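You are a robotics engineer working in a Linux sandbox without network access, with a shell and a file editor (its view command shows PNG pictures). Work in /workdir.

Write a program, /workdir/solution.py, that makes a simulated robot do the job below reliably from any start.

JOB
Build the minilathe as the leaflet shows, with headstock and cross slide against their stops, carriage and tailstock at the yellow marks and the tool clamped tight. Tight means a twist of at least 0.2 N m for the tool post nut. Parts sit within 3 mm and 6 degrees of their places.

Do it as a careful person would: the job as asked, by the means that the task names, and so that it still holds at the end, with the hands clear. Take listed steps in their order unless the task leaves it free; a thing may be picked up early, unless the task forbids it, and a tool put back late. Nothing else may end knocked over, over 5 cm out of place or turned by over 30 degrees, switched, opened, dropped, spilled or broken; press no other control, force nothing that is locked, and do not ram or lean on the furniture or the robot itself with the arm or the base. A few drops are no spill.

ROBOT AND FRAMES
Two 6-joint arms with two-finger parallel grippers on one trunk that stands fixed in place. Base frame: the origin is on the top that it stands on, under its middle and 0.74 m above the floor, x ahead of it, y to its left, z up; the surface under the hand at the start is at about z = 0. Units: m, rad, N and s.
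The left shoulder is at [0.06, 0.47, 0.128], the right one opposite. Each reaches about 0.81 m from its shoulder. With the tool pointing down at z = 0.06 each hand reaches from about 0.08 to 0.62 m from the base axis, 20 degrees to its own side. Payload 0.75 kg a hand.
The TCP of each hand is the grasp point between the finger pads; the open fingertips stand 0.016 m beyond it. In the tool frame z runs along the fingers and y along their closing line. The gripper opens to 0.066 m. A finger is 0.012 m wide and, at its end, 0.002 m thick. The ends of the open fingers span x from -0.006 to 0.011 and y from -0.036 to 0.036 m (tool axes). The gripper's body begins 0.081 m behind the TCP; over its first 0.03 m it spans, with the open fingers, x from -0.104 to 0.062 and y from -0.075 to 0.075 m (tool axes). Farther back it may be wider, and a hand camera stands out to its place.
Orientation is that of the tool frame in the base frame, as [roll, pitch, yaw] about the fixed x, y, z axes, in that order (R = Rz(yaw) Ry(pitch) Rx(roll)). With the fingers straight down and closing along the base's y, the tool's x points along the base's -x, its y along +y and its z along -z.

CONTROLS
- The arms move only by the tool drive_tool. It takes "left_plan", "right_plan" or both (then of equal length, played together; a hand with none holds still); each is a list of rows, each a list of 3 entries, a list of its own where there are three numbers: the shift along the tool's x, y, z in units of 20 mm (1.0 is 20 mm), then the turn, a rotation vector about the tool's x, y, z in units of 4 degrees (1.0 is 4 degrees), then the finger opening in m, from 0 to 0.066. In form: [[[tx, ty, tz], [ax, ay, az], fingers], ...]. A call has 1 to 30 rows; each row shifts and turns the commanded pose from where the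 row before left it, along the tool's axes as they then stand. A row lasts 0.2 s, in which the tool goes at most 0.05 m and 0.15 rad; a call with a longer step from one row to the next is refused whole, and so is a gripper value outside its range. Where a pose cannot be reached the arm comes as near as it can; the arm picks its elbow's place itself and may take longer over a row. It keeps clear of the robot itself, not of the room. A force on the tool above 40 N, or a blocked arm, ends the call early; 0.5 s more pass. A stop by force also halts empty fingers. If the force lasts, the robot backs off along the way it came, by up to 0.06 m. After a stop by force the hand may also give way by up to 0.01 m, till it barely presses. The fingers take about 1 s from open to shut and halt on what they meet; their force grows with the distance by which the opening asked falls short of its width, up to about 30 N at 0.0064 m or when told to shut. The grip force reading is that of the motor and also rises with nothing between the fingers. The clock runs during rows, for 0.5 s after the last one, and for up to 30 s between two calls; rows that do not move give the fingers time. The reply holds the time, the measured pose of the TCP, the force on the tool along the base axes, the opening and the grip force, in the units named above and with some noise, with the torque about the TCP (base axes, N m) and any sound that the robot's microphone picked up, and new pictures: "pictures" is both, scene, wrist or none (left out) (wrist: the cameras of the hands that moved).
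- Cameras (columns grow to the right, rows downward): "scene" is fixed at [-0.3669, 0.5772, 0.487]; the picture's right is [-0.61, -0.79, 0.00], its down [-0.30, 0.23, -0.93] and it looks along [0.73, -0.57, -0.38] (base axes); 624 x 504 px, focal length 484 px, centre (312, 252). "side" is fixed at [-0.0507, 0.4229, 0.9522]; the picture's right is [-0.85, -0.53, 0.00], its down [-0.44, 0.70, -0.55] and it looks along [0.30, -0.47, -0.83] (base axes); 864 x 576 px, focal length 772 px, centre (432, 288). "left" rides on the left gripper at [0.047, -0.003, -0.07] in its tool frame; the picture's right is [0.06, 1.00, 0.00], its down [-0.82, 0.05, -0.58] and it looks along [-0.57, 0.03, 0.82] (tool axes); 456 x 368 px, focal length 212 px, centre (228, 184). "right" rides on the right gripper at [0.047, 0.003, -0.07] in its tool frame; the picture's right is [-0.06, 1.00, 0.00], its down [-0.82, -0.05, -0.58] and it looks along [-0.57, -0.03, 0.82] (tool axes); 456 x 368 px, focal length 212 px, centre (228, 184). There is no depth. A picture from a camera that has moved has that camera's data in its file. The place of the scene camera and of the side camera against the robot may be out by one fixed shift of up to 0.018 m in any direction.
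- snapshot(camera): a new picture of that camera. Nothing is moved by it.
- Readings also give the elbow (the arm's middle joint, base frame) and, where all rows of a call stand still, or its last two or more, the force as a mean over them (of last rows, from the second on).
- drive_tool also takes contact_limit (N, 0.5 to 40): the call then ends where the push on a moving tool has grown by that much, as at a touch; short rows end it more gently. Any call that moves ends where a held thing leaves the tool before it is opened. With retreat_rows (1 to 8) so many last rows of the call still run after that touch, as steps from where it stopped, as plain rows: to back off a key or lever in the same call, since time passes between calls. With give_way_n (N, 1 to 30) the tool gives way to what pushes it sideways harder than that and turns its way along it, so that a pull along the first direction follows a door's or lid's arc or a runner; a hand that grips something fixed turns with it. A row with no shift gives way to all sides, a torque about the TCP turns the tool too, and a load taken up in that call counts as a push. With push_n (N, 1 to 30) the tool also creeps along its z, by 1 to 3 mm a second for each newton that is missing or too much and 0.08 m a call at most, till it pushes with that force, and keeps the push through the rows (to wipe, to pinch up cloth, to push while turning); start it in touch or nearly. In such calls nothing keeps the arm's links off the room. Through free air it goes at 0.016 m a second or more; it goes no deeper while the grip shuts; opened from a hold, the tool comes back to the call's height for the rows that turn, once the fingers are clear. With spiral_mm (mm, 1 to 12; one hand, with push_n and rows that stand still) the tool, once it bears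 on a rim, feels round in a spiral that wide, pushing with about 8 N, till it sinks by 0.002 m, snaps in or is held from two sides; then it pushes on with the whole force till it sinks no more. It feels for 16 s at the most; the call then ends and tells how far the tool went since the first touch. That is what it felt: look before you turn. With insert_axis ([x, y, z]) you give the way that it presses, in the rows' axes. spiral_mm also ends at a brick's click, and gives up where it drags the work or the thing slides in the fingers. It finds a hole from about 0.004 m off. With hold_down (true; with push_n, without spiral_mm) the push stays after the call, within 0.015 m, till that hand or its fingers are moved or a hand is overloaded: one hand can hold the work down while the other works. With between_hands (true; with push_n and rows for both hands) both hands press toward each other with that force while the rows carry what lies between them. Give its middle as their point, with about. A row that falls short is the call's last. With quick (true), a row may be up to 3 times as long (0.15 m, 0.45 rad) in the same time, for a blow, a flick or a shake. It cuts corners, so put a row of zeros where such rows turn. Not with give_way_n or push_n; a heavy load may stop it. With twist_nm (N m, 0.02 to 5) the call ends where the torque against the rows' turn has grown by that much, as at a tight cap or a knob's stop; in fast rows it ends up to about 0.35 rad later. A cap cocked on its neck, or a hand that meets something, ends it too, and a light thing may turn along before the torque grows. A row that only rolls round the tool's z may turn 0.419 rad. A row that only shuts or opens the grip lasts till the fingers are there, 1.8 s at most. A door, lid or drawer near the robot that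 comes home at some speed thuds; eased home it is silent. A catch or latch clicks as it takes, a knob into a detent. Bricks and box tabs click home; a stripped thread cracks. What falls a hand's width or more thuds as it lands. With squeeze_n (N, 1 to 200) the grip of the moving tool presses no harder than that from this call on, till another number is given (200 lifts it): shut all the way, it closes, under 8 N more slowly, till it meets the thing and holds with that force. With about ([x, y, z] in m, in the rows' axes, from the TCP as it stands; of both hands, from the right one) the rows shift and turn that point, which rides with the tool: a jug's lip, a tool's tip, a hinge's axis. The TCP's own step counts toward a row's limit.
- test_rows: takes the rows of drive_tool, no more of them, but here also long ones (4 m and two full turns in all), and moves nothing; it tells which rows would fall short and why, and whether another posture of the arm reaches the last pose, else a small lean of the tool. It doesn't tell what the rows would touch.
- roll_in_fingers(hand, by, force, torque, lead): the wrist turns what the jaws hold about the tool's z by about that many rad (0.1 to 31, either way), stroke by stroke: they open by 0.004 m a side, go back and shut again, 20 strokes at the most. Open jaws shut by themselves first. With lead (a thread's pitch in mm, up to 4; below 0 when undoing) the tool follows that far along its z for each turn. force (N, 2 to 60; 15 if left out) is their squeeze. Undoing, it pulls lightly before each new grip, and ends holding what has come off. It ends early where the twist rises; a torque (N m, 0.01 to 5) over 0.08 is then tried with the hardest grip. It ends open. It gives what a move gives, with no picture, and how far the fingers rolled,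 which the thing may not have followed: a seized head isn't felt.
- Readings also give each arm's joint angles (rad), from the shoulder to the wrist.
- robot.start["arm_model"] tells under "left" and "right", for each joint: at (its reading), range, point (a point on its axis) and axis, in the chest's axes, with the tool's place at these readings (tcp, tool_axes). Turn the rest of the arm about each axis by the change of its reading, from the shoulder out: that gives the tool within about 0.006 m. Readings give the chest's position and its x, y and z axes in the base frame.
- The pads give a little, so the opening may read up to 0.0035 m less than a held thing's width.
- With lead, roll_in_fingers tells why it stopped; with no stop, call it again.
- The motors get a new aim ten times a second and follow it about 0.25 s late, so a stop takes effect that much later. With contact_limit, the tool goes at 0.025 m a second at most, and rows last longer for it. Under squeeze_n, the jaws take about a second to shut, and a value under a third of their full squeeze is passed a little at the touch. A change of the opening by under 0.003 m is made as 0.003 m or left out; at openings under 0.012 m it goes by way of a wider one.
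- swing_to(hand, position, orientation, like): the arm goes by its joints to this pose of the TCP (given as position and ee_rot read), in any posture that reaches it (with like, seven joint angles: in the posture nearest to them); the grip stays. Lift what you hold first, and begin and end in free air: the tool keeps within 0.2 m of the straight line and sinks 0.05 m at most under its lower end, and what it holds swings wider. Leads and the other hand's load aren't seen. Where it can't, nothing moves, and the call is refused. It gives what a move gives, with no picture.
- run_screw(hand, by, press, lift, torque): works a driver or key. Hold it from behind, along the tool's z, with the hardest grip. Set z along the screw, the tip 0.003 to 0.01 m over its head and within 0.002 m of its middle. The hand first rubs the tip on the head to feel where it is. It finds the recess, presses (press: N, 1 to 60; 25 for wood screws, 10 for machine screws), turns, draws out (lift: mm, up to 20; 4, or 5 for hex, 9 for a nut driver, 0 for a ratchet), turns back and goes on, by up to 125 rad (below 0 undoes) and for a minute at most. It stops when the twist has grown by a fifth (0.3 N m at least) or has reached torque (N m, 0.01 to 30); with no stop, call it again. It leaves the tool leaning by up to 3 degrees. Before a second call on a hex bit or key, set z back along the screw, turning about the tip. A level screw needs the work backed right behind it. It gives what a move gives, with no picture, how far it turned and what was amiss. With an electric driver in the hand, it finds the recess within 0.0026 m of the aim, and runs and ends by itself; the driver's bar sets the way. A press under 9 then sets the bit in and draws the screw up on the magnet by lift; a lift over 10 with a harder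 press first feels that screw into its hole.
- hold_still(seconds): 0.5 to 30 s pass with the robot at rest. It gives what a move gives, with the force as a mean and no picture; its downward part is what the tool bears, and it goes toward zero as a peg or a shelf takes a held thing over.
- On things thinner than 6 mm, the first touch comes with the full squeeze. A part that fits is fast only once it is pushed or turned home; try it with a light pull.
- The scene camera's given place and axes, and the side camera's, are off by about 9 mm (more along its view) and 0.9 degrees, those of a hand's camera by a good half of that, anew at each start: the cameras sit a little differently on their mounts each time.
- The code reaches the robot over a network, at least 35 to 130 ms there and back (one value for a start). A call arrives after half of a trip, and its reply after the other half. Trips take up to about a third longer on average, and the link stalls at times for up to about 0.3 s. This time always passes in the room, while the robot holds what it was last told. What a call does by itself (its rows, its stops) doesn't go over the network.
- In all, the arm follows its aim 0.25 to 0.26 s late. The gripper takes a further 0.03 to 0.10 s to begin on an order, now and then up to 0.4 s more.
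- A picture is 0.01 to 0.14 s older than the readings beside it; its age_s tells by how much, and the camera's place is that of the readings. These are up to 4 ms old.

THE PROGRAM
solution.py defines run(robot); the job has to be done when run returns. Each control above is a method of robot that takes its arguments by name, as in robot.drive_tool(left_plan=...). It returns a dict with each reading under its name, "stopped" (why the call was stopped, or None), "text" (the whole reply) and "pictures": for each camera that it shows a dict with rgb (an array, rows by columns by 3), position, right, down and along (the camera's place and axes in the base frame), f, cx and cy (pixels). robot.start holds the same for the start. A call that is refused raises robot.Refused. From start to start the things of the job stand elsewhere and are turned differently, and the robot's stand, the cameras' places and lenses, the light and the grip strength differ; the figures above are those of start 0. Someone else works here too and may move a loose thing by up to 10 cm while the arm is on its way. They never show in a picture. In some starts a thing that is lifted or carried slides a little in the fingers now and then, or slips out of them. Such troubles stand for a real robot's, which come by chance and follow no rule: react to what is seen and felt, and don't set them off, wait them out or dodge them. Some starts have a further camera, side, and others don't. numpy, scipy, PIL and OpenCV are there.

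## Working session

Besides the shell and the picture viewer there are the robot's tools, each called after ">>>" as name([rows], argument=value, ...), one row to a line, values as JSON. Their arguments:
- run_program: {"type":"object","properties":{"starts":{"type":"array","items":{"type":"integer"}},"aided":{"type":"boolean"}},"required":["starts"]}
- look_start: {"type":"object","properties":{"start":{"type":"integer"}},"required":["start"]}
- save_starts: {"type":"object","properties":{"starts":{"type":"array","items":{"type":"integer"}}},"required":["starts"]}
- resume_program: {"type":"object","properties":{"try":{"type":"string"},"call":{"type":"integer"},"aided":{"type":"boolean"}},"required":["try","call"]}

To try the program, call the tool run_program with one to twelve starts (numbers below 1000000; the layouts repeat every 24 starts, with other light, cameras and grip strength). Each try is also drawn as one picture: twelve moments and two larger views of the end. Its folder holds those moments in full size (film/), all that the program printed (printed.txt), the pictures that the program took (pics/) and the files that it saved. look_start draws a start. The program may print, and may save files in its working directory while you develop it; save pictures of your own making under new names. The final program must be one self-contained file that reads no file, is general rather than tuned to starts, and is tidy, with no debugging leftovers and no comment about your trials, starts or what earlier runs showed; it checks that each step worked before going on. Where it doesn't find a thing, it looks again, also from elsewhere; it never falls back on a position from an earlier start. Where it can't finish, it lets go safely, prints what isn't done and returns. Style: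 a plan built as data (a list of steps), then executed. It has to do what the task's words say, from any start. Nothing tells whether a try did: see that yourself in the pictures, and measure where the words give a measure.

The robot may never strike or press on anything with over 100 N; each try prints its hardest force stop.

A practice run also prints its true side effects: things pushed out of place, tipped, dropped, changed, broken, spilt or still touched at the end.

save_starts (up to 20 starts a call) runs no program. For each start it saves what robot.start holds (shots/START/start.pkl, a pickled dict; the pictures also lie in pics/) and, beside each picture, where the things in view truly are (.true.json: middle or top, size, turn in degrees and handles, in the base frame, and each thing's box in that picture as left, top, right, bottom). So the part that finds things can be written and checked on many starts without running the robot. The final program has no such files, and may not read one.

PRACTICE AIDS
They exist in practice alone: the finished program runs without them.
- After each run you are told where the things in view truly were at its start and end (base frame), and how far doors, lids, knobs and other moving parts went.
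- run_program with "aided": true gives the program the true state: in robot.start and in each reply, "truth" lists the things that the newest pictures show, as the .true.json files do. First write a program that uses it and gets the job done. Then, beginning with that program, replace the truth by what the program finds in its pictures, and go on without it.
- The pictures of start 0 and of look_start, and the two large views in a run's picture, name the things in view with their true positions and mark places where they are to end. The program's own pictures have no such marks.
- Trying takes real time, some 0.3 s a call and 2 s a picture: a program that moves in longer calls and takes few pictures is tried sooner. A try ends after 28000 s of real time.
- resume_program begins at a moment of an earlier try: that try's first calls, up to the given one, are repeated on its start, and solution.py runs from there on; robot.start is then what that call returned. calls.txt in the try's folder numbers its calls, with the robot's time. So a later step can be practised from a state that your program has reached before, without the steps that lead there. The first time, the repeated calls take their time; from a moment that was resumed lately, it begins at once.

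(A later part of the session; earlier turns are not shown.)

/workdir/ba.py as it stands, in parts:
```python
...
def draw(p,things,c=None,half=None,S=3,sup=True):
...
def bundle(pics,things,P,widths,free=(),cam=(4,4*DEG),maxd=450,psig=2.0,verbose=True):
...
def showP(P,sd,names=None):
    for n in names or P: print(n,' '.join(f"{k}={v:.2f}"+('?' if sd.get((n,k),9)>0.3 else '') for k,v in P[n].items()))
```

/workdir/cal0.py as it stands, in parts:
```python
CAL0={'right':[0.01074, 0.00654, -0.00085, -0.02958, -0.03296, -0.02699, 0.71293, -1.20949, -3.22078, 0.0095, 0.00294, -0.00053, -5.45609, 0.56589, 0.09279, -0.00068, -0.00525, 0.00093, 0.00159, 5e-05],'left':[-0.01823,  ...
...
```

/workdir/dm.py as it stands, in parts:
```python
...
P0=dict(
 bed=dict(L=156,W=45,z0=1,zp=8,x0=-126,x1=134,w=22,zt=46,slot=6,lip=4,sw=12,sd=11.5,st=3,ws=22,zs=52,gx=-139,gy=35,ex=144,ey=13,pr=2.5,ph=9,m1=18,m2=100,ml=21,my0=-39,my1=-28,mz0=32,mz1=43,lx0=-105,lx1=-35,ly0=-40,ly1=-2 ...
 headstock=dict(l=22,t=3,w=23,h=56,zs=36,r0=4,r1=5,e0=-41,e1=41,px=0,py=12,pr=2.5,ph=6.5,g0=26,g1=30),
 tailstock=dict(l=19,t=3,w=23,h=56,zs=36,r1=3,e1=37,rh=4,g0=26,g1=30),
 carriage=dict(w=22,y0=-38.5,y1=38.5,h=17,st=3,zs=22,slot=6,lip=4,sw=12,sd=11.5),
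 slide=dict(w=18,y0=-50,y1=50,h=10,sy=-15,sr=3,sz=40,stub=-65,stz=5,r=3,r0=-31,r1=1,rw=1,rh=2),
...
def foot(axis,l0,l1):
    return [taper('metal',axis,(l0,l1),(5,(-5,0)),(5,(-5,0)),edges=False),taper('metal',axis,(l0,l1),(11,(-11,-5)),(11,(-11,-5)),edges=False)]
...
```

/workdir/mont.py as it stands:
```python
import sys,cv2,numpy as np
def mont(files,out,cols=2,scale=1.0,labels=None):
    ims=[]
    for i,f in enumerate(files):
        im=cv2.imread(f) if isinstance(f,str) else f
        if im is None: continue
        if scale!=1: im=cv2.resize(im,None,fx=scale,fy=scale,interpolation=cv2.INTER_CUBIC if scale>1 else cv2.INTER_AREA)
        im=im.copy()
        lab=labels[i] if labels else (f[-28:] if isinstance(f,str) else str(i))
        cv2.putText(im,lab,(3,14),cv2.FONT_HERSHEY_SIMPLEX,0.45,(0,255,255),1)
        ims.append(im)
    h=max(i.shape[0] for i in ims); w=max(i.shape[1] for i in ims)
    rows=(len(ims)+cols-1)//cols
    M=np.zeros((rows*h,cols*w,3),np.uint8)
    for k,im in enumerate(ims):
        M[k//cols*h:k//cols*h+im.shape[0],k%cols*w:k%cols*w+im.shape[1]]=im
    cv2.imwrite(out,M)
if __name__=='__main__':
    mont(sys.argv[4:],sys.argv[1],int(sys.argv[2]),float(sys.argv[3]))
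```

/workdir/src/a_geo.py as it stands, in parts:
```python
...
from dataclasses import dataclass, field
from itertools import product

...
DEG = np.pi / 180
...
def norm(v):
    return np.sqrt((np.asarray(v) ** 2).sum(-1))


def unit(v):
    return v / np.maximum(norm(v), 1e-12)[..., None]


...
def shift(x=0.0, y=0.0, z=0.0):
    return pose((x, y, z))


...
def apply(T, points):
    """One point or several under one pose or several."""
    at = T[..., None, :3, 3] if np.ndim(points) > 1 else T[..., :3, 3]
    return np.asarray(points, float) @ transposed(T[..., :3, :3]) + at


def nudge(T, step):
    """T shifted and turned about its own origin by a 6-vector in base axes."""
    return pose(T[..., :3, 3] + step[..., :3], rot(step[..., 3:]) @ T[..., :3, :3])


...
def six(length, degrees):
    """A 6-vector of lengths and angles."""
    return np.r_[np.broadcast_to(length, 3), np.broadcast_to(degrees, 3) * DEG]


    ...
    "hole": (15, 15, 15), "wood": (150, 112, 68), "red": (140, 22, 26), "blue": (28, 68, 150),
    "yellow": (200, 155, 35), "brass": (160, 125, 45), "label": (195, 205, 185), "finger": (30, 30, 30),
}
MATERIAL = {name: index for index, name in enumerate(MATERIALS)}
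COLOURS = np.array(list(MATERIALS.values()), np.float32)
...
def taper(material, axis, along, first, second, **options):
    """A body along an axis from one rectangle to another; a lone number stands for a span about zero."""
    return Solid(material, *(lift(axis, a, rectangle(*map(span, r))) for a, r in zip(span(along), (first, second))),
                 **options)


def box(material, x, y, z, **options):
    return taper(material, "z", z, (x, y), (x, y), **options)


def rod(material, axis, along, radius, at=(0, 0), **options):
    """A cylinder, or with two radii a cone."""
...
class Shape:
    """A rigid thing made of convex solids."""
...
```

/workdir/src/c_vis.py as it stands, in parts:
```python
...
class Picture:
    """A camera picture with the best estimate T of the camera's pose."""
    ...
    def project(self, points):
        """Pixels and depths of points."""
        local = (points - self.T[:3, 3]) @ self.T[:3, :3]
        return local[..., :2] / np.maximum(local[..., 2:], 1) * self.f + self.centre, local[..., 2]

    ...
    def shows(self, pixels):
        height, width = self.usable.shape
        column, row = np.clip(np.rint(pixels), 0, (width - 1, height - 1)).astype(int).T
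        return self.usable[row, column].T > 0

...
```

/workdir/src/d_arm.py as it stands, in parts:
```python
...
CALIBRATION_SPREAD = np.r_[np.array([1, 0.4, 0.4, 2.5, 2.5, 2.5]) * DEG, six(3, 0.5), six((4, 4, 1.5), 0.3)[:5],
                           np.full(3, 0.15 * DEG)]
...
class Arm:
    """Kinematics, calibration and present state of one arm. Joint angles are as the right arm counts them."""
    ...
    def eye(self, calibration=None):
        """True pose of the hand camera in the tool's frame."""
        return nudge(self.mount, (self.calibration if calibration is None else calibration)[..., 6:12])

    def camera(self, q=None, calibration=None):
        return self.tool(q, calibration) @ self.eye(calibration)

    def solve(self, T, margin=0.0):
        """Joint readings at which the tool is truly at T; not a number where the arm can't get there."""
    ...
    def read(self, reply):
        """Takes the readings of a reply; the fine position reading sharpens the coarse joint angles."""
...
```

View /workdir/v/a.png

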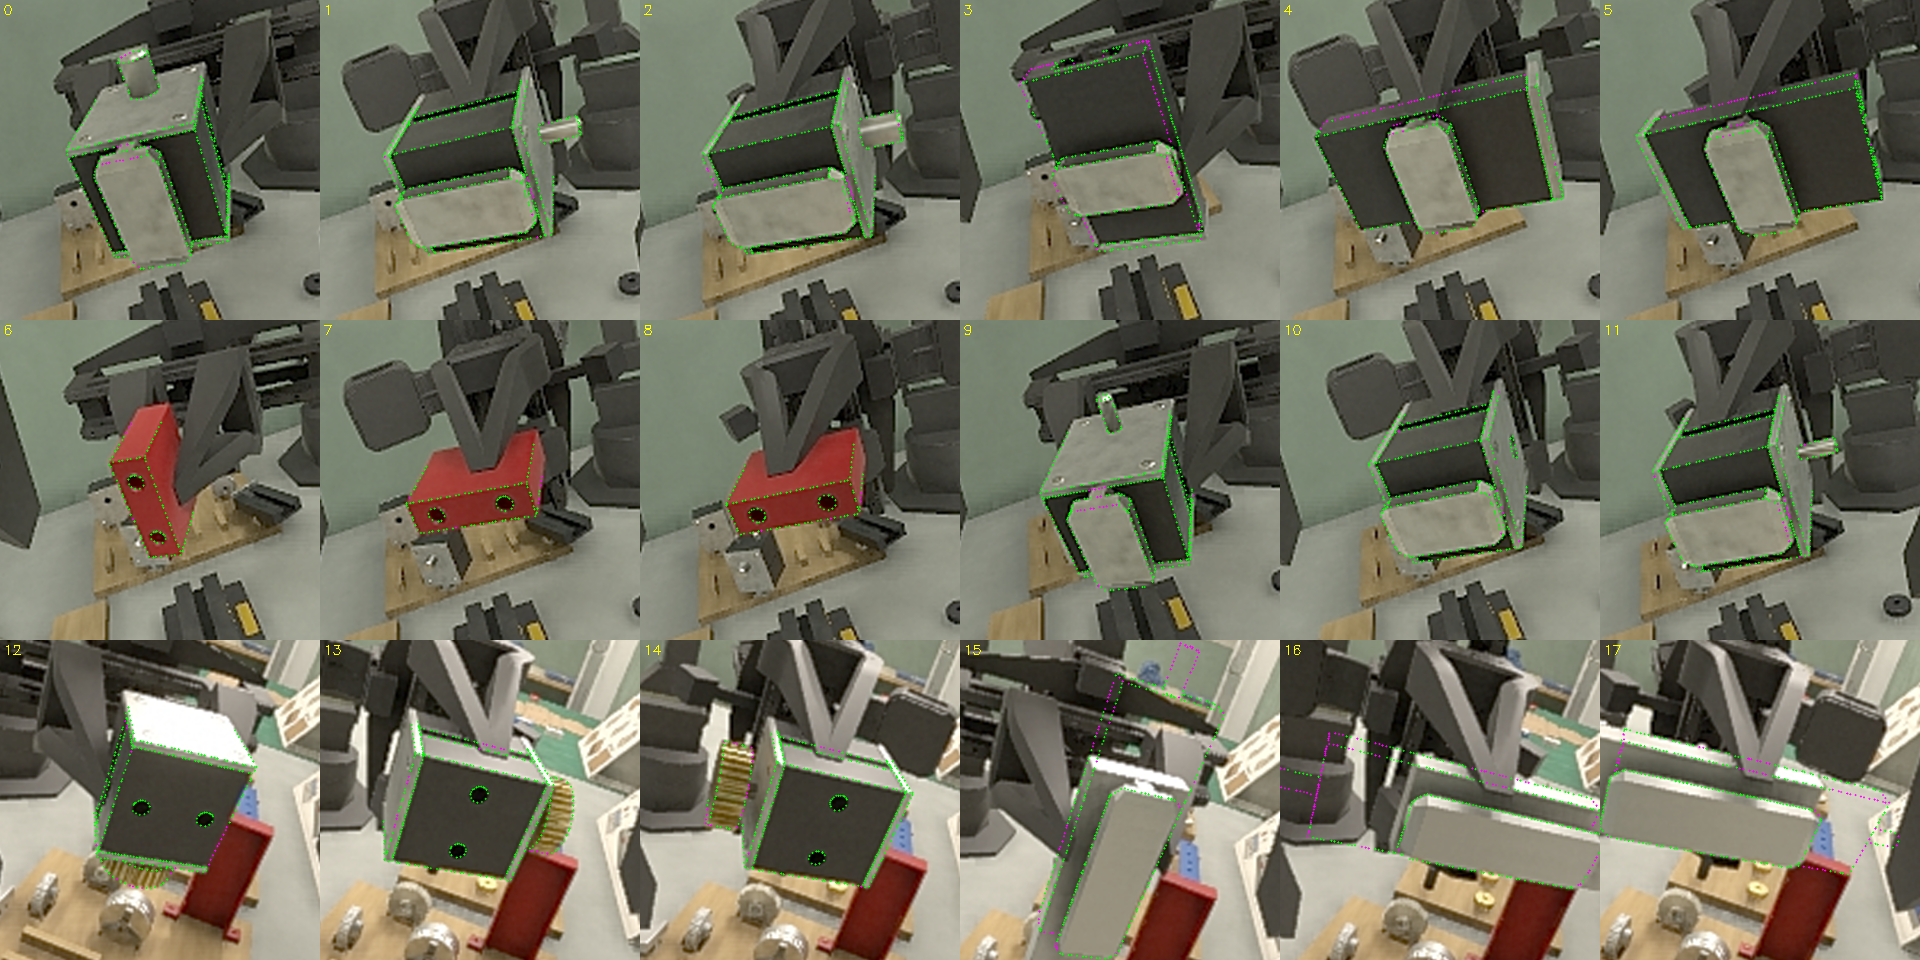

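```bash
cd /workdir && cat > t18.py <<'EOF'
from ba import *
import dm,ba
pics,things,P=pickle.load(open('ba1.pkl','rb'))
old=dm.build
def nb(n,p):
    from types import SimpleNamespace as S
    q=S(**p)
    if n=='nut': return Shape(rod('black','z',(q.h0,q.h),q.r),rod('black','z',(0,q.h0),q.rc),rod('hole','z',(q.h,q.h+.05),q.b))
    if n=='slide':
        s=[box('metal',q.w,q.l,(0,q.h)),rod('metal','z',(q.h,q.sz),q.sr,(0,q.sy)),rod('metal','y',(q.stub,-q.l),q.r,(0,q.stz))]+[box('metal',q.w,(y-q.rw,y+q.rw),(q.h,q.h+q.rh)) for y in(q.r0,q.r1)]+foot('y',-22,49);return Shape(*s)
    return old(n,p)
ba.build=nb
P['nut'].update(h0=5,rc=6);P['slide'].update(l=49.7,sy=-12.5,stub=-64.5,r0=-29.5,r1=4.5)
for n in P: P0[n]=dict(P[n])
for t in things:
    t.shape=nb(t.name,P[t.name])
    if t.name=='slide': t.T=t.T@shift(0,-1,0)
    if t.name=='nut': t.sig=six((3,3,.1),(.1,.1,.1))
sel=[t for t in things if t.name in('slide','nut','post','tool','ring')]
ps=[p for p in pics if any(p.shows(p.project(t.T[:3,3])[0][None])[0] and 0<p.project(t.T[:3,3])[1]<260 for t in sel)]
for p in ps: p.T0=p.T.copy()
sd=bundle(ps,things,P,(2,1.5,1,1,.7,.7),free=[t.name for t in sel],cam=(.3,.1*DEG),maxd=300,verbose=False)
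showP(P,sd,[t.name for t in sel])
out=[]
for n,h in(('slide',90),('nut',30)):
    t=[t for t in sel if t.name==n][0];c=apply(t.T,t.shape.centre)
    out+=[cv2.resize(draw(p,things,c,h,S=3 if h>50 else 6),(400,400)) for p in sorted([p for p in ps if p.shows(p.project(c)[0][None])[0] and p.project(c)[1]>0],key=lambda p:norm(p.T[:3,3]-c))[:4]]
mont(out,'v/a.png',4)
EOF
OMP_NUM_THREADS=1 python3 t18.py
```

```text
slide w=17.64 y0=-50.67? y1=48.49? h=9.67 sy=-11.95 sr=2.76 sz=38.47 stub=-64.83? stz=3.66? r=1.43 r0=-27.93 r1=6.14 rw=-0.02 rh=2.60 l=49.58
post x0=-17.87 x1=18.01 w=14.94 h=11.63 c0=-14.60 c1=-5.21 cz=3.60? m=7.36 mz=8.51 hr=2.96
tool w=3.80 y0=-27.08? y1=18.58? y2=26.54? tw=1.82
ring r=15.93 h=7.52 b=3.22
nut r=12.68 h=12.64 b=2.89 h0=4.39? rc=6.74?
```

View /workdir/v/a.png

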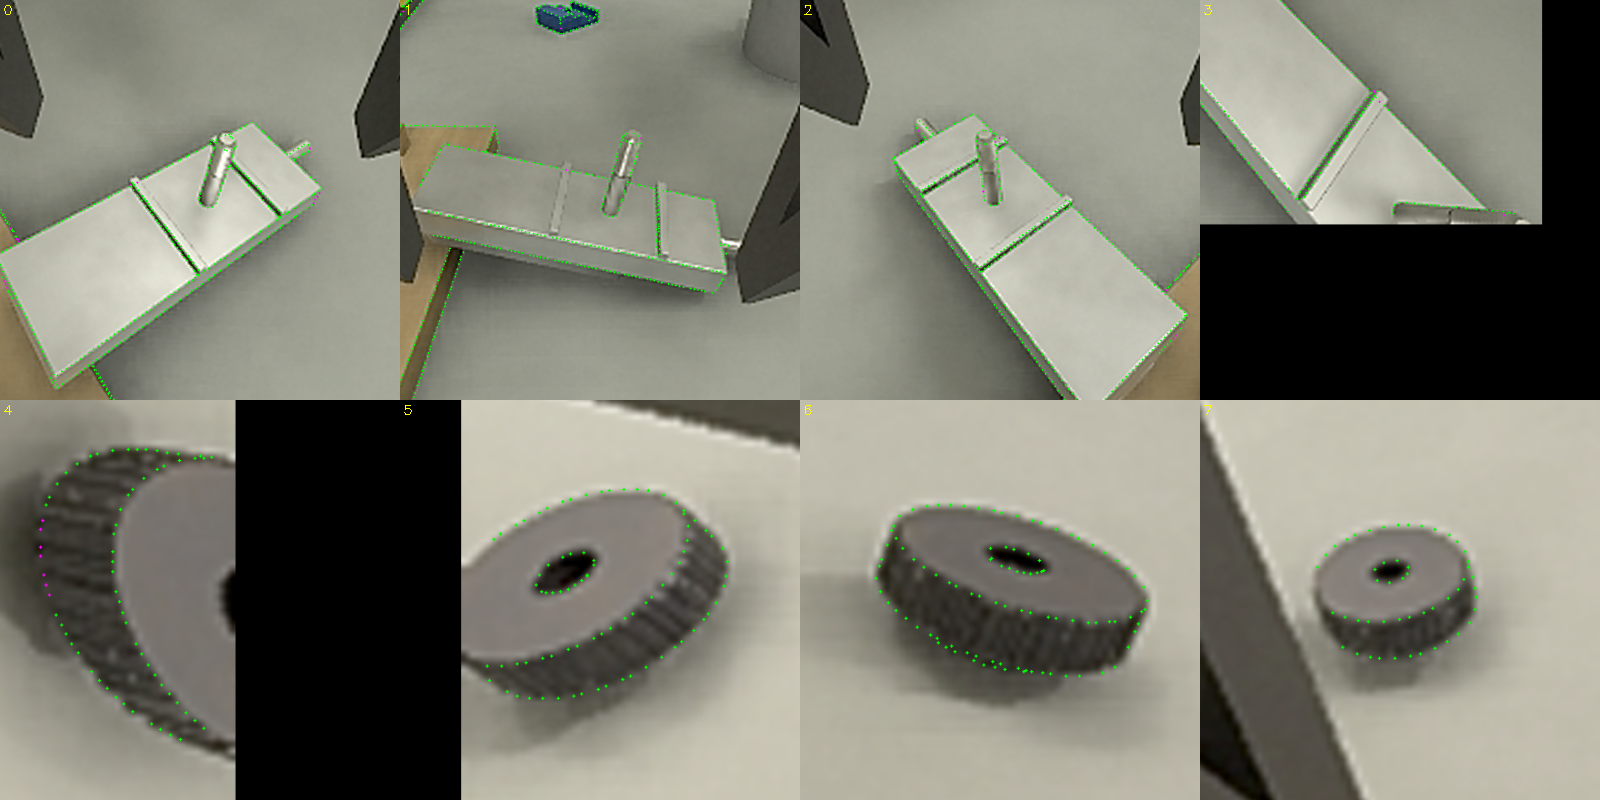

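```bash
cd /workdir && cat > src/b_parts.py <<'EOF'
from src.a_geo import *  # dev


# ---------------------------------------------------------------- the kit, the room and the hand
# Each part has its origin on its underside, or on the face that leads onto its shaft.
# On the bed, x runs from the headstock to the open end and the yellow marks lie at negative y.

SIDES = (-1, 1)
SPINDLE_HEIGHT = 37.7


def pin(x, y, z, radius, height):
    return [rod("metal", "z", (z, z + height), radius, (x, y)),
            rod("metal", "z", (z + height, z + height + 2.5), (radius, 0.8), (x, y), edges=False)]


def bore(axis, face, radius, at=(0, 0)):
    return rod("hole", axis, (face - 0.05, face + 0.05), radius, at)


def tee_foot(axis, first, last):
    wide, narrow = (11, (-11.4, -5.3)), (8.3, (-11.4, -5.3))
    return [taper("metal", axis, (first + 3.5, last - 3.5), wide, wide),
            taper("metal", axis, (first, first + 3.5), narrow, wide), taper("metal", axis, (last - 3.5, last), wide, narrow),
            taper("metal", axis, (first + 2, last - 2), (5, (-5.3, 0)), (5, (-5.3, 0)), edges=False)]


def tee_slot(axis, along, half, bottom, top):
    sections = [(half, (bottom, top - 12.5))]
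    sections += [((side * inner, side * half), z) for side in SIDES
                 for inner, z in ((12, (top - 12.5, top - 4.3)), (5.6, (top - 4.3, top)))]
    return [taper("black", axis, along, section, section) for section in sections]


def housing(length, width, height, groove):
    return [box("black", length, width, (0, height)), box("hole", length - 0.1, width + 0.05, groove),
            *(box("metal", (side * length, side * (length + 2.6)), width, (0, height)) for side in SIDES)]


def disc_with_hub(radius, thickness, hub, hole):
    return Shape(rod("metal", "z", (hub, hub + thickness), radius), rod("metal", "z", (0, hub), 7.85),
                 bore("z", 0, hole), bore("z", hub + thickness, hole))


def tray(x, y, *blocks):
    """A board with blocks on it, each given by its middle, its half sizes and its top."""
    return Shape(box("wood", x, y, (0, 11.8)),
                 *(box("wood", (a - u, a + u), (b - v, b + v), (11.8, top), edges=False) for a, b, u, v, top in blocks))


SHAPES = {
    "bed": Shape(
        box("black", 155.7, 44.8, (2.3, 10)), *tee_slot("x", (-124.2, 135.9), 22.8, 10, 44),
        box("metal", (-127.7, -124.2), 22.8, (10, 51.8)), box("label", (-104, -39.9), (-39.4, -30.3), (10, 10.1)),
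        *(solid for side in SIDES for x, y in ((-136.8, 35.2), (144.3, 13.1)) for solid in pin(x, side * y, 10, 2.4, 7.5)),
        *(box("yellow", (x - 22, x + 22), y, z) for x in (6.1, 96.1)
          for y, z in (((-42, -29.8), (10, 10.1)), ((-22.9, -22.8), (29.7, 41))))),
    "headstock": Shape(
        *housing(22.2, 22.7, 55.5, (24.7, 30.5)), *tee_foot("x", -22.6, 22.6),
        rod("metal", "x", (24.8, 39.8), 5.9, (0, SPINDLE_HEIGHT)), rod("metal", "x", (-40.1, -24.8), 3.85, (0, SPINDLE_HEIGHT)),
        *pin(0, -12.1, 55.5, 2.6, 7.4), *pin(0, 12.1, 55.5, 2.6, 7.4)),
    "tailstock": Shape(
        *housing(19.2, 22.7, 55.5, (24.7, 30.5)), *tee_foot("x", -19.4, 19.4),
        rod("metal", "x", (21.8, 36.4), 2.85, (0, SPINDLE_HEIGHT)), bore("x", -21.8, 5.15, (0, SPINDLE_HEIGHT))),
    "motor": Shape(
        *housing(22.2, 21.8, 39.5, (16.6, 22.3)), rod("brass", "x", (-40.6, -30.5), 15.3, (0, 18.9)),
        box("label", 17.1, 10.1, (39.5, 39.6)), *(bore("z", 0, 3, (0, side * 12.1)) for side in SIDES)),
    "carriage": Shape(*tee_slot("y", (-39.7, 36.2), 21.85, 0, 15.7), box("metal", 21.85, (36.2, 39.7), (0, 21.7)),
                      *tee_foot("x", -21, 21)),
    "slide": Shape(
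        box("metal", 17.7, 49.7, (0, 9.7)), *tee_foot("y", -22, 49.5), rod("metal", "y", (-64.7, -49.7), 2.85, (0, 4.7)),
        *pin(0, -12, 9.7, 2.85, 27.3), *(box("metal", 17.7, (y - 1.2, y + 1.2), (9.7, 12.5)) for y in (-29, 5))),
    "guard": Shape(
        box("red", (-9.4, -7.4), 27.2, (0, 130.6)), box("red", (-9.4, 11), 27.2, (128.6, 130.6)),
        *(solid for side in SIDES for solid in (
            box("red", (-9.4, 11), (side * 25.2, side * 27.2), (0, 130.6)),
            box("red", 7.85, (side * 27.2, side * 42.5), (0, 7.7)), bore("z", 7.7, 3, (0, side * 35.1))))),
    "gear": disc_with_hub(22.3, 9.9, 4.7, 4.2),
    "wheel": disc_with_hub(17.6, 9.5, 5.8, 3.25),
    "chuck": Shape(rod("metal", "z", (0, 11.2), 23.8), rod("metal", "z", (11.2, 21.3), 23.85), bore("z", 0, 6.35),
                   rod("metal", "z", (21.3, 29), (19, 12), edges=False)),
    "centre": Shape(rod("metal", "z", (0, 28.9), 4.9), rod("metal", "z", (28.9, 41), 7.9), rod("metal", "z", (41, 53), (7.9, 0.4))),
    "post": Shape(*(box("blue", x, 14.9, (0, top)) for x, top in (
        ((-17.9, -14.6), 8.6), ((-14.6, -5.2), 3.7), ((-5.2, 7.3), 8.6), ((7.3, 17.9), 11.7))),
                  bore("z", 0, 3.2), bore("z", 8.6, 3.2)),
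    "tool": Shape(box("black", 3.8, (-26.9, 18.8), (0, 7.6)), taper("brass", "y", (18.8, 26.8), (3.8, (0, 7.6)), (1.6, (4, 7.6)))),
    "ring": Shape(rod("metal", "z", (0, 7.6), 15.9), bore("z", 0, 3.25), bore("z", 7.6, 3.25)),
    "nut": Shape(rod("black", "z", (4.6, 12.6), 12.7), rod("black", "z", (0, 4.6), 6.8), bore("z", 0, 2.9), bore("z", 12.6, 2.9)),
    "stop": Shape(box("red", 6.8, 22.8, (0, 41.6)), *(bore("z", 0, 3, (0, side * 13.1)) for side in SIDES)),
    "left tray": tray(120, 100, (-49, -45, 35, 4.5, 24), (-49, -79.5, 35, 4.5, 24)),
    "right tray": tray(120, 100, *((x, y, 4.5, 21, 24) for x, y in ((-56, 51), (-23, 51), (63, 50), (96, 50), (63, -54), (96, -54))),
                       (-83, -71, 2, 2, 22), (-57, -71, 2, 2, 22), (10, -66, 9, 4, 26), (10, -37, 4, 4, 19)),
    "back tray": tray(32, 125, *((x, 28, 2.7, 9.5, 18.5) for x in (-13, 13))),
}


def finger(side, opening):
    """One finger in the tool's frame."""
    inner = opening / 2
    return [taper("finger", "z", (-53, 16), (23, (side * (inner + 4), side * (inner + 28))), (6, (side * inner, side * (inner + 2.5)))),
            box("finger", 19, (side * (inner + 8), side * (inner + 28)), (-72, -53))]
EOF
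python3 - <<'EOF'
import re
s=open('/workdir/src/a_geo.py').read()
s=s.replace('''"label": (195, 205, 185), "finger": (30, 30, 30),
''','''"label": (195, 205, 185), "finger": (30, 30, 30),
    "paper": (190, 185, 170), "wall": (85, 115, 90),
''')
open('/workdir/src/a_geo.py','w').write(s)
EOF
cat > t19.py <<'EOF'
from src.b_parts import *
from src.d_arm import *
from src.c_vis import *
from mont import mont
import pickle
out=[]
for s in(1,2,3,4,5,6):
  st,L=pickle.load(open(f'runs/014_start{s}/log.pkl','rb'))
  for h in('left','right'):
    a=Arm(h,st);ims=np.array([r['pictures'][h]['rgb'] for r in L if r['hand']==h]);im=np.percentile(ims,75,axis=0).astype('u1')[...,::-1].copy()
    p=Picture([r for r in L if r['hand']==h][0]['pictures'][h]);p.T=a.eye()
    for side in SIDES:
        for so in finger(side,66):
            u=p.project(so.corners)[0];cv2.polylines(im,[cv2.convexHull(np.clip(u,-3000,3000).astype('i4'))],True,(0,255,255))
    out.append(im[::-1,::-1])
mont(out,'v/a.png',4,.9)
EOF
python3 t19.py
```

```text
(no output)
```

View /workdir/v/a.png

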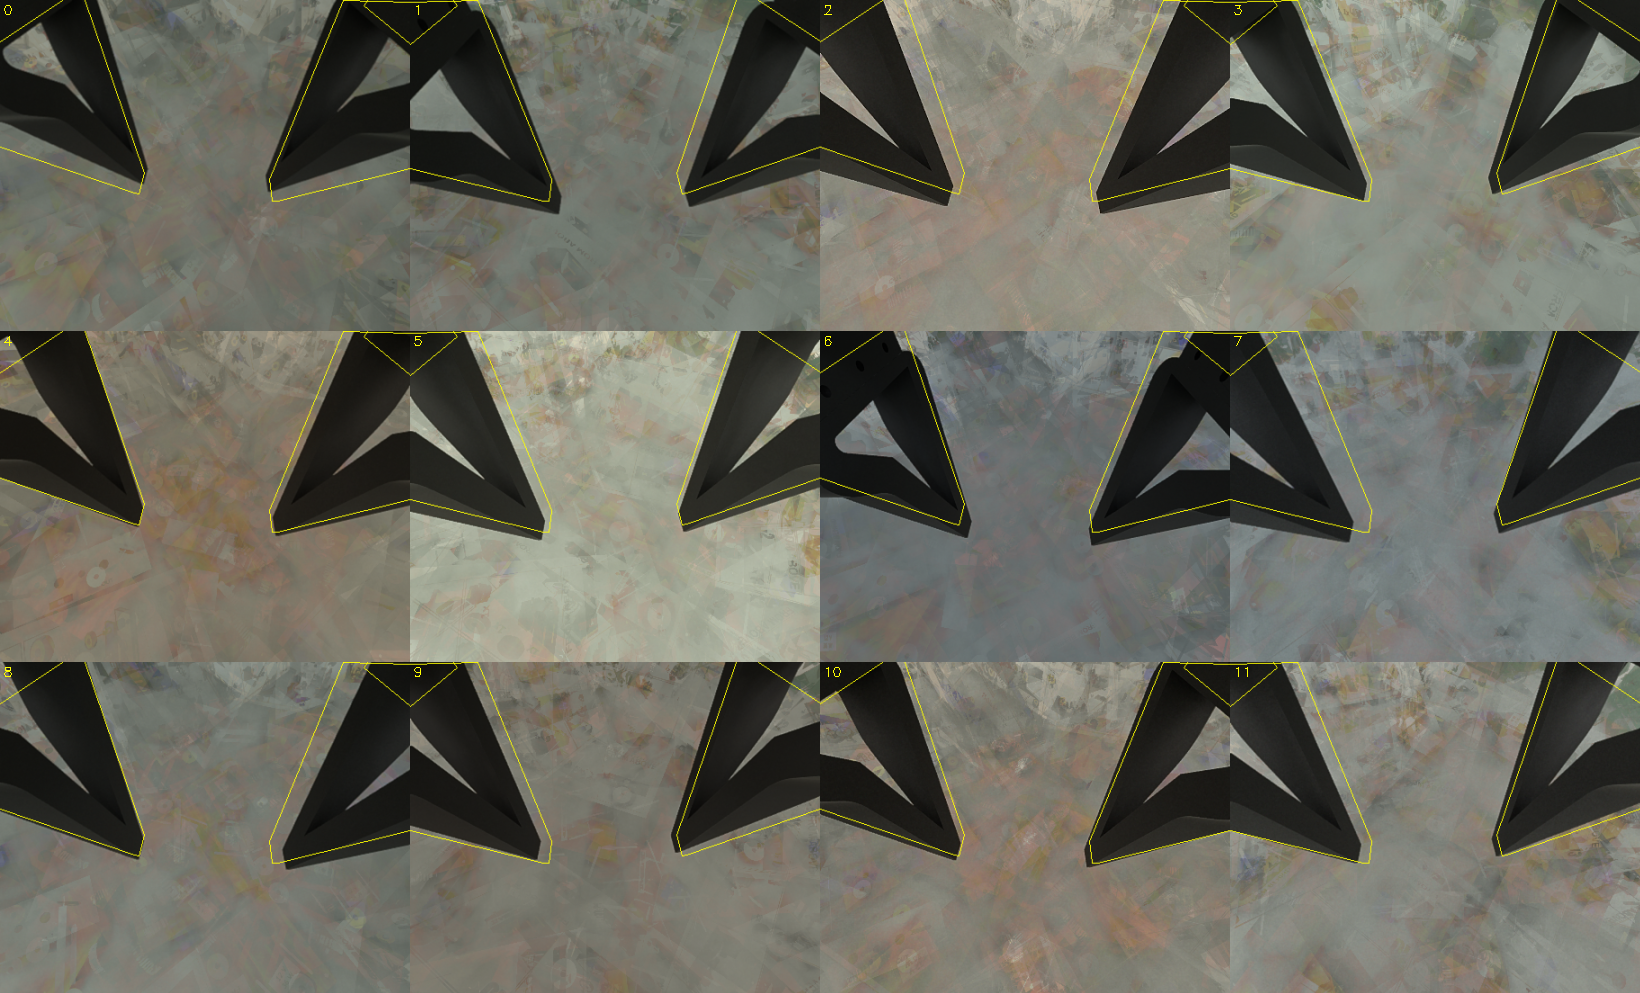

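```bash
cd /workdir && cat > src/e_calib.py <<'EOF'
from src.b_parts import *  # dev
from src.c_vis import *  # dev
from src.d_arm import *  # dev


# ---------------------------------------------------------------- calibration

class HandPicture(Picture):
    """A picture of a hand's camera, with the arm's readings at that moment."""

    def __init__(self, arm, data):
        super().__init__(data)
        self.arm, self.q, self.width = arm, arm.q, arm.width
        self.T = arm.camera()

    def mask_fingers(self, margin):
        camera, self.T = self.T, self.arm.eye()
        self.usable[3:-3, 3:-3] = 1
        for solid in (s for side in SIDES for s in finger(side, self.width)):
            hull = cv2.convexHull(np.clip(self.project(solid.corners)[0], -3000, 3000).astype(np.int32))
            cv2.fillConvexPoly(self.usable, hull, 0)
            cv2.polylines(self.usable, [hull], True, 0, 2 * margin + 1)
        self.T = camera


def feature_matches(pictures):
    """Pairs of picture numbers and pairs of camera rays that seem to show the same spot."""
    sift, matcher = cv2.SIFT_create(600, contrastThreshold=0.015), cv2.BFMatcher()
    features = []
    for picture in pictures:
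        grey = np.sqrt(picture.rgb.mean(2) / 255)
        keys, looks = sift.detectAndCompute((255 * grey).astype(np.uint8), picture.usable)
        if len(keys) > 1:
            flat = (np.array([key.pt for key in keys]) - 0.25 - picture.centre) / picture.f
            features.append((pictures.index(picture), unit(np.c_[flat, np.ones(len(keys))]), np.sqrt(looks)))
    pairs, rays = [], []
    for (i, rays_i, looks_i), (j, rays_j, looks_j) in combinations(features, 2):
        for best, second in matcher.knnMatch(looks_i, looks_j, 2):
            if best.distance < 0.78 * second.distance:
                pairs.append((i, j))
                rays.append((rays_i[best.queryIdx], rays_j[best.trainIdx]))
    return np.array(pairs), np.array(rays)


def calibrate(arms, pictures):
    """Finds the arms' errors that make the rays of matching features meet. Returns the spots where they do."""
    for picture in pictures:
        picture.mask_fingers(18)
    pairs, rays = feature_matches(pictures)
    spread = np.tile(CALIBRATION_SPREAD, len(arms))

    def meet(scaled):
        """By what angle the rays miss each other, how far along them they come nearest, and where."""
        calibrations = dict(zip(arms, np.split(scaled * spread, len(arms), -1)))
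        cameras = np.stack([p.arm.camera(p.q, calibrations[p.arm]) for p in pictures], -3)[..., pairs, :, :]
        a, b = np.moveaxis(np.einsum("...ij,...j", cameras[..., :3, :3], rays), -2, 0)
        start = cameras[..., 0, :3, 3]
        base = cameras[..., 1, :3, 3] - start
        normal, off_a, off_b = np.cross(a, b), np.cross(base, a), np.cross(base, b)
        miss = (normal * base).sum(-1) / np.hypot(norm(off_a), norm(off_b))
        ranges = np.stack([(off * normal).sum(-1) for off in (off_b, off_a)], -1) / ((normal ** 2).sum(-1)[..., None] + 1e-9)
        return miss, ranges, start + a * ranges[..., :1]

    scaled = np.zeros(len(spread))
    miss, ranges, spots = meet(scaled)
    keep = (np.abs(miss) < 7 * DEG) & (ranges > 130).all(1) & (ranges < 1200).all(1) & (spots[:, 2] > -120)
    pairs, rays = pairs[keep], rays[keep]
    for width in np.geomspace(2, 0.08, 10) * DEG:
        miss = meet(scaled + np.r_[[0 * spread], 1e-3 * np.eye(len(spread))])[0]
        J, miss = (miss[1:] - miss[0]).T / 1e-3, miss[0]
        step = 0 * scaled
        for _ in range(4):
            weight = 0.3 / width ** 2 / (1 + ((miss + J @ step) / (2 * width)) ** 2) ** 2
            step = -np.linalg.solve(J.T * weight @ J + np.eye(len(spread)), J.T @ (weight * miss) + scaled)
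        scaled = scaled + step
    for arm, calibration in zip(arms, np.split(scaled * spread, len(arms))):
        arm.calibration = calibration
    for picture in pictures:
        picture.T = picture.arm.camera(picture.q)
        picture.mask_fingers(5)
    miss, ranges, spots = meet(scaled)
    return spots[(np.abs(miss) < 0.2 * DEG) & (ranges > 130).all(1) & (ranges < 700).all(1)]
EOF
sed -i 's/from itertools import product/from itertools import combinations, product/' src/a_geo.py
cat > dv.py <<'EOF'
# dev helpers
import pickle,time,glob,json
from src.e_calib import *
from mont import mont
np.set_printoptions(precision=2,suppress=True,linewidth=170)
def load(s,run=None):
    f=sorted(glob.glob(f'runs/01[45]_start{s}/log.pkl'))[-1]
    st,L=pickle.load(open(f,'rb'));A={h:Arm(h,st) for h in('left','right')};P=[]
    for r in L: a=A[r['hand']];a.read(r);P.append(HandPicture(a,r['pictures'][a.name]))
    return st,list(A.values()),P
NAME={'lathe bed':'bed','headstock':'headstock','tailstock':'tailstock','spindle gear':'gear','motor unit':'motor','gear guard':'guard','lathe chuck':'chuck','carriage':'carriage','cross slide':'slide','tool post':'post','turning tool':'tool','clamp ring':'ring','tail centre':'centre','end stop':'stop','handwheel':'wheel'}
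def truth(s):
    seen={}
    for f in glob.glob(f'shots/{s}/pics/*.true.json'):
        for t in json.load(open(f))['things']: seen[(t['name'],tuple(t['centre']))]=t
    return [(NAME.get(t['name'],t['name']),np.array(t['centre'])*1000,t['yaw'],t['tilt']) for t in seen.values()]
STARTS=(0,1,2,3,4,5,6,7,8,10,13,17)
EOF
cat > t20.py <<'EOF'
from dv import *
exec(open('cal0.py').read())
out=[]
for s in STARTS:
    st,A,P=load(s);t=time.time();sp=calibrate(A,P);low=sp[abs(sp[:,2]-8)<15]
    print(s,len(sp),round(time.time()-t,1),'z',np.percentile(low[:,2],[25,50,75]),*[(a.calibration/CALIBRATION_SPREAD)[:12].round(1) for a in A[1:]])
    if s==0:
        for a in A: print((np.array(CAL0[a.name])/CALIBRATION_SPREAD).round(1),'\n',(a.calibration/CALIBRATION_SPREAD).round(1))
    if s in(1,2,3,4,5,6):
      for a in A:
        ps=[p for p in P if p.arm is a];im=np.percentile([p.rgb for p in ps],75,axis=0).astype('u1')[...,::-1].copy();im[ps[0].usable==0,2]+=50;out.append(im[::-1,::-1])
mont(out,'v/a.png',4,.9)
EOF
OMP_NUM_THREADS=1 python3 t20.py
```

```text
0 986 2.0 z [ 5.42  7.51 12.6 ] [ 1.   1.  -0.3 -0.7 -0.7 -0.6  0.1 -0.4 -0.1  1.   0.4 -0.1]
[-1.   0.3 -0.3  1.2 -0.1 -0.5  1.2  0.8  0.4 -0.2  0.5 -0.2  0.2 -0.6 -0.1  0.4 -1.1  0.7  0.7 -0.1] 
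 [-0.7  0.5  0.   1.2 -0.1 -0.5  1.   0.5  0.6 -0.4  0.5 -0.2  0.1 -0.3 -0.   0.4  0.2  0.5 -0.3  0.3]
[ 0.6  0.9 -0.1 -0.7 -0.8 -0.6  0.2 -0.4 -1.1  1.1  0.3 -0.1 -1.4  0.1  0.1 -0.1 -1.   0.4  0.6  0. ] 
 [ 1.   1.  -0.3 -0.7 -0.7 -0.6  0.1 -0.4 -0.1  1.   0.4 -0.1 -0.1  0.3  0.  -0.3 -0.2  0.  -0.2  0.2]
1 1550 2.2 z [ 4.15  8.06 12.76] [-0.7 -0.5 -0.3  0.8  0.5  0.  -1.   1.2 -0.2 -1.1 -1.  -0.2]
2 871 1.5 z [ 9.41 12.73 16.54] [ 0.3  0.2 -0.5 -0.4  0.4  1.   1.3 -0.6 -0.8  1.4 -0.4  0.3]
3 1232 1.9 z [ 8.96 11.72 16.02] [ 0.2  0.4  0.2  0.5 -0.8  2.3 -0.7 -0.4  0.4  0.6 -0.7  0.5]
4 1235 1.8 z [ 8.73 11.41 13.76] [ 0.2  0.8  0.7 -0.6  0.1 -1.7 -1.4 -1.7  0.5 -0.1  0.6 -0.1]
5 1065 1.7 z [10.16 14.79 18.11] [-0.1  0.4 -0.  -0.7  0.5  1.1  0.9 -1.1  0.1  0.9  0.6  0.4]
6 1008 2.0 z [ 8.44 11.36 14.49] [-0.1 -0.1 -0.3  0.8 -0.2  0.2  0.4 -1.3  0.7 -0.   0.1  0.2]
7 1361 2.2 z [14.35 16.81 19.23] [-1.9 -0.6 -1.1  2.3  0.5 -0.5 -0.3  0.4  0.5 -0.4  1.  -0.1]
8 1332 2.6 z [ 8.37 12.51 18.28] [ 0.6 -1.1 -0.1 -0.5 -0.2 -0.  -1.  -0.4 -0.8 -0.4 -0.8  0. ]
10 856 1.7 z [ 7.88 12.38 16.46] [-0.1 -0.2  0.4 -0.6  1.  -0.1 -0.2  0.3 -0.2 -0.7  0.2 -0.1]
13 1538 2.3 z [ 6.59 10.63 15.26] [-0.6 -1.2  0.5  0.4 -0.1 -0.3 -0.8  1.  -0.4 -1.5  0.4 -0.2]
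17 1311 2.0 z [10.38 13.41 17.92] [-0.7 -0.5 -0.1  0.9  0.5  0.2 -1.1 -0.2 -0.3 -0.3  0.3  0.1]
```

View /workdir/v/a.png

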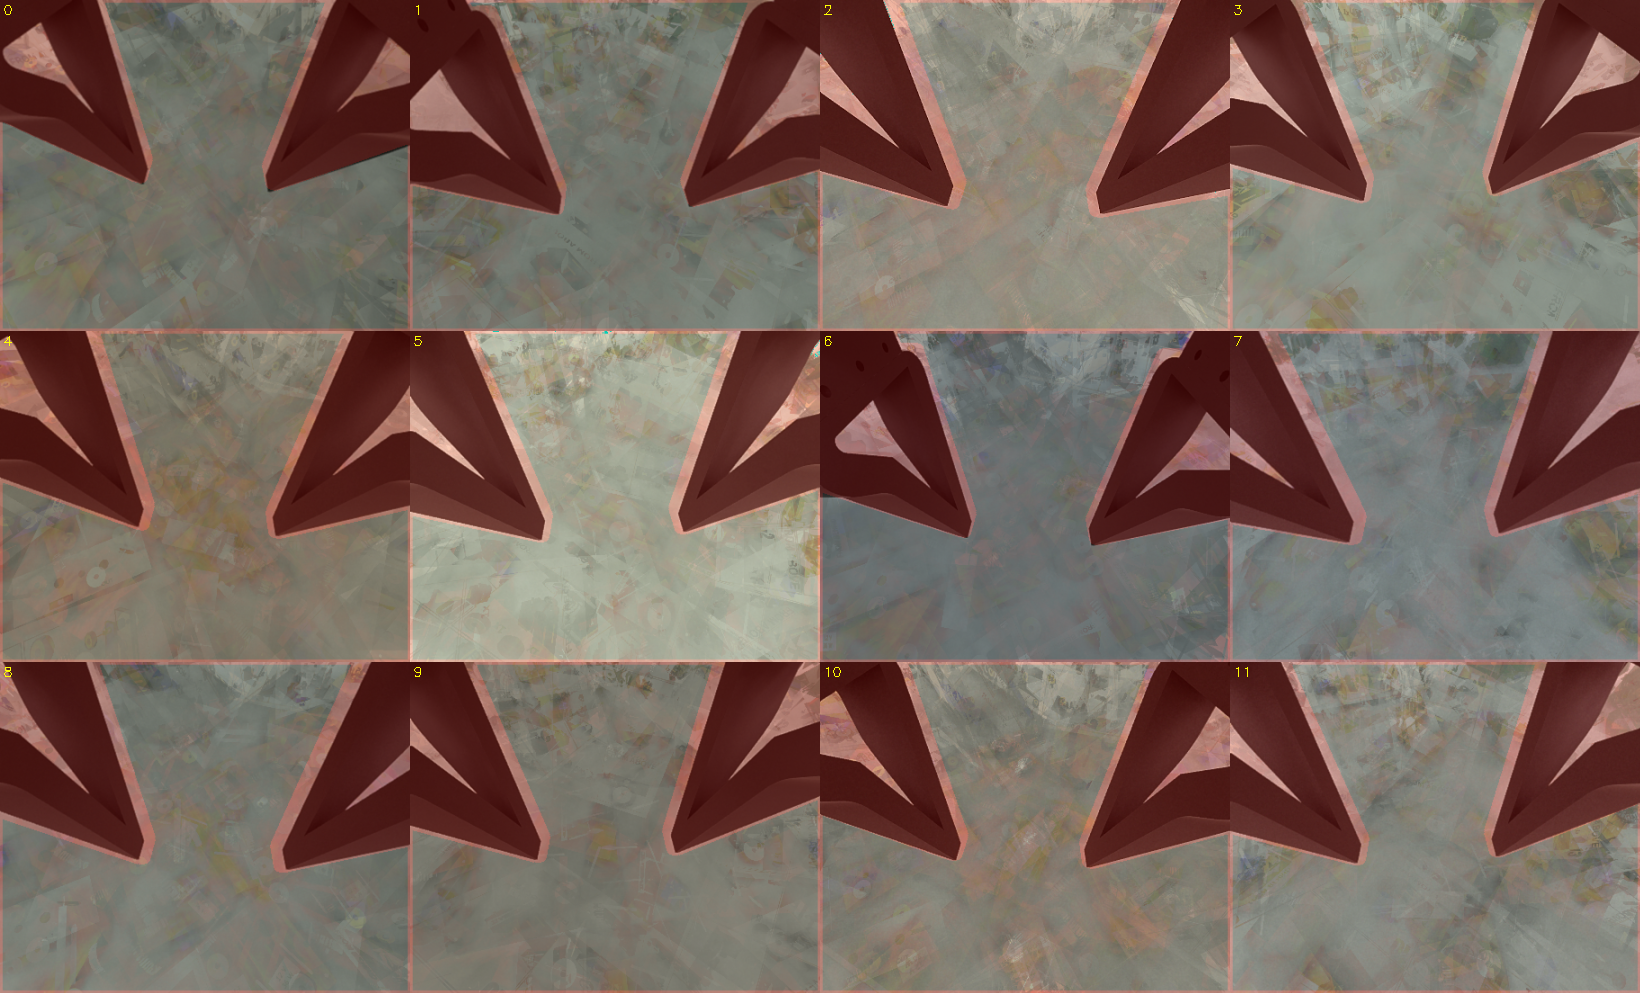

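```bash
cd /workdir && cat > t21.py <<'EOF'
from dv import *
from scipy.optimize import least_squares
exec(open('cal0.py').read())
# silhouette edge points of the finger blobs in the percentile picture
def outline(ps):
    g=np.percentile([p.rgb.mean(2) for p in ps],75,axis=0).astype('f4');return g
def model(v,side,w=66):
    tz,tx,tt,bx,bi,bo,ti=v;i=w/2
    return taper('finger','z',(-53,tz),(bx,(side*(i+bi),side*(i+bo))),(tx,(side*(i+ti),side*(i+tt))))
data=[]
for s in STARTS:
    st,A,P=load(s);calibrate(A,P)
    for a in A:
        ps=[p for p in P if p.arm is a];g=outline(ps);big=cv2.resize(g,None,fx=3,fy=3,interpolation=cv2.INTER_CUBIC)
        dark=np.median(g[ps[0].usable==0]);br=np.median(g[ps[0].usable>0]);m=(big<dark+.55*(br-dark)).astype('u1')
        cs=[c[:,0] for c in cv2.findContours(m,cv2.RETR_EXTERNAL,cv2.CHAIN_APPROX_NONE)[0] if len(c)>500]
        pts=(np.concatenate(cs)+.5)/3-.5;pts=pts[(pts[:,0]>4)&(pts[:,0]<451)&(pts[:,1]<290)][::6]
        data.append((s,a,ps[0],pts,g))
def dist(poly,pts):
    h=cv2.convexHull(poly.astype('f4'))[:,0].astype(float);i=[np.abs(poly-x).sum(1).argmin() for x in h];h=poly[i];e=unit(np.roll(h,-1,0)-h);n=e[:,::-1]*(1,-1);return ((pts[:,None]-h)*n).sum(2).max(1)
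def res(x,sep=False):
    v=x[:7];R=[]
    for k,(s,a,p,pts,g) in enumerate(data):
        c=x[7+6*k:13+6*k];p.T=nudge(a.mount,c*six(3,.5));r=np.minimum(*[dist(p.project(model(v,sd).corners)[0],pts) for sd in SIDES])
        ref=np.array(CAL0[a.name])[6:12] if s==0 else a.calibration[6:12]
        R+=[r*.3,(c*six(3,.5)-ref)/(six(.3,.08) if s==0 else six((1,1,3),.2))]
    return R if sep else np.concatenate(R)
x=np.r_[16,6,2.5,23,4,28,0,np.concatenate([a.calibration[6:12]/six(3,.5) for _,a,*_ in data])]
x=least_squares(res,x,loss='soft_l1',f_scale=1,max_nfev=12).x;print(x[:7]);R=res(x,True)
for k,(s,a,*_) in enumerate(data): print(s,a.name,round(np.median(abs(R[2*k]))/.3,2),(x[7+6*k:13+6*k]*six(3,.5)-(np.array(CAL0[a.name]) if s==0 else a.calibration)[6:12])/six(1,1))
out=[]
for k in(0,3,9,12):
    s,a,p,pts,g=data[k];im=cv2.cvtColor(cv2.resize((255*(g/255)**.6).astype('u1'),None,fx=2,fy=2),8)
    for sd in SIDES: cv2.polylines(im,[cv2.convexHull(((p.project(model(x[:7],sd).corners)[0]+.5)*2-.5).round().astype('i4'))],True,(0,255,255))
    out.append(im[::-1,::-1][:520])
mont(out,'v/a.png',2)
EOF
OMP_NUM_THREADS=1 python3 t21.py
```

```text
[-4.69  9.   -1.59 15.   33.62 34.58 -4.61]
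0 left 4.03 [  0.21  -0.08 -20.8    0.02  -0.    -0.02]
0 right 7.72 [ -0.13  -0.26 -18.99   0.02  -0.03   0.08]
1 left 2.95 [  1.92  -0.27 -24.75   0.1   -0.06  -0.15]
1 right 9.55 [  1.64   2.   -26.06   1.42   0.06   0.02]
2 left 6.17 [-6.07  0.35 -2.52 -0.2   0.6   0.53]
2 right 4.78 [  0.69   0.76 -19.91  -0.63  -0.05   0.21]
3 left 5.39 [-5.93 -1.14 -2.68 -0.12  0.08 -0.22]
3 right 6.06 [-5.3   0.58 -4.5   0.28  0.09 -0.16]
4 left 7.34 [  1.6    2.54 -25.98  -0.23   0.08   0.53]
4 right 5.88 [-6.38  0.41 -3.57  0.08  0.87  0.32]
5 left 4.86 [-6.63 -0.18 -1.74 -0.04  0.58 -0.55]
5 right 3.46 [-5.68  0.23 -3.6   0.08 -0.02 -0.07]
6 left 6.26 [  1.06  -1.62 -23.72  -0.33   0.03   0.08]
6 right 4.61 [-5.07  0.47 -6.51  0.31  0.05 -0.23]
7 left 6.53 [-5.47  0.53 -3.63 -0.3   0.08  0.58]
7 right 4.6 [-6.09 -0.03 -2.53  0.21  0.41 -0.01]
8 left 6.77 [-5.28  0.02 -4.88 -0.14  0.07 -0.09]
8 right 9.62 [  1.5    0.74 -24.58  -0.09   0.03   0.27]
10 left 4.24 [-5.32 -0.41 -4.26 -0.42  0.13 -0.01]
10 right 6.88 [  1.23   1.24 -23.97   0.12   0.04  -0.01]
13 left 4.99 [  1.87  -1.42 -23.66  -0.21  -0.02   0.05]
13 right 8.24 [  1.32   1.57 -24.85   0.57   0.06  -0.09]
17 left 8.58 [  0.07   0.12 -20.8   -1.39   0.13   0.26]
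17 right 6.56 [-5.71  0.25 -2.71  0.3   0.1  -0.27]
```

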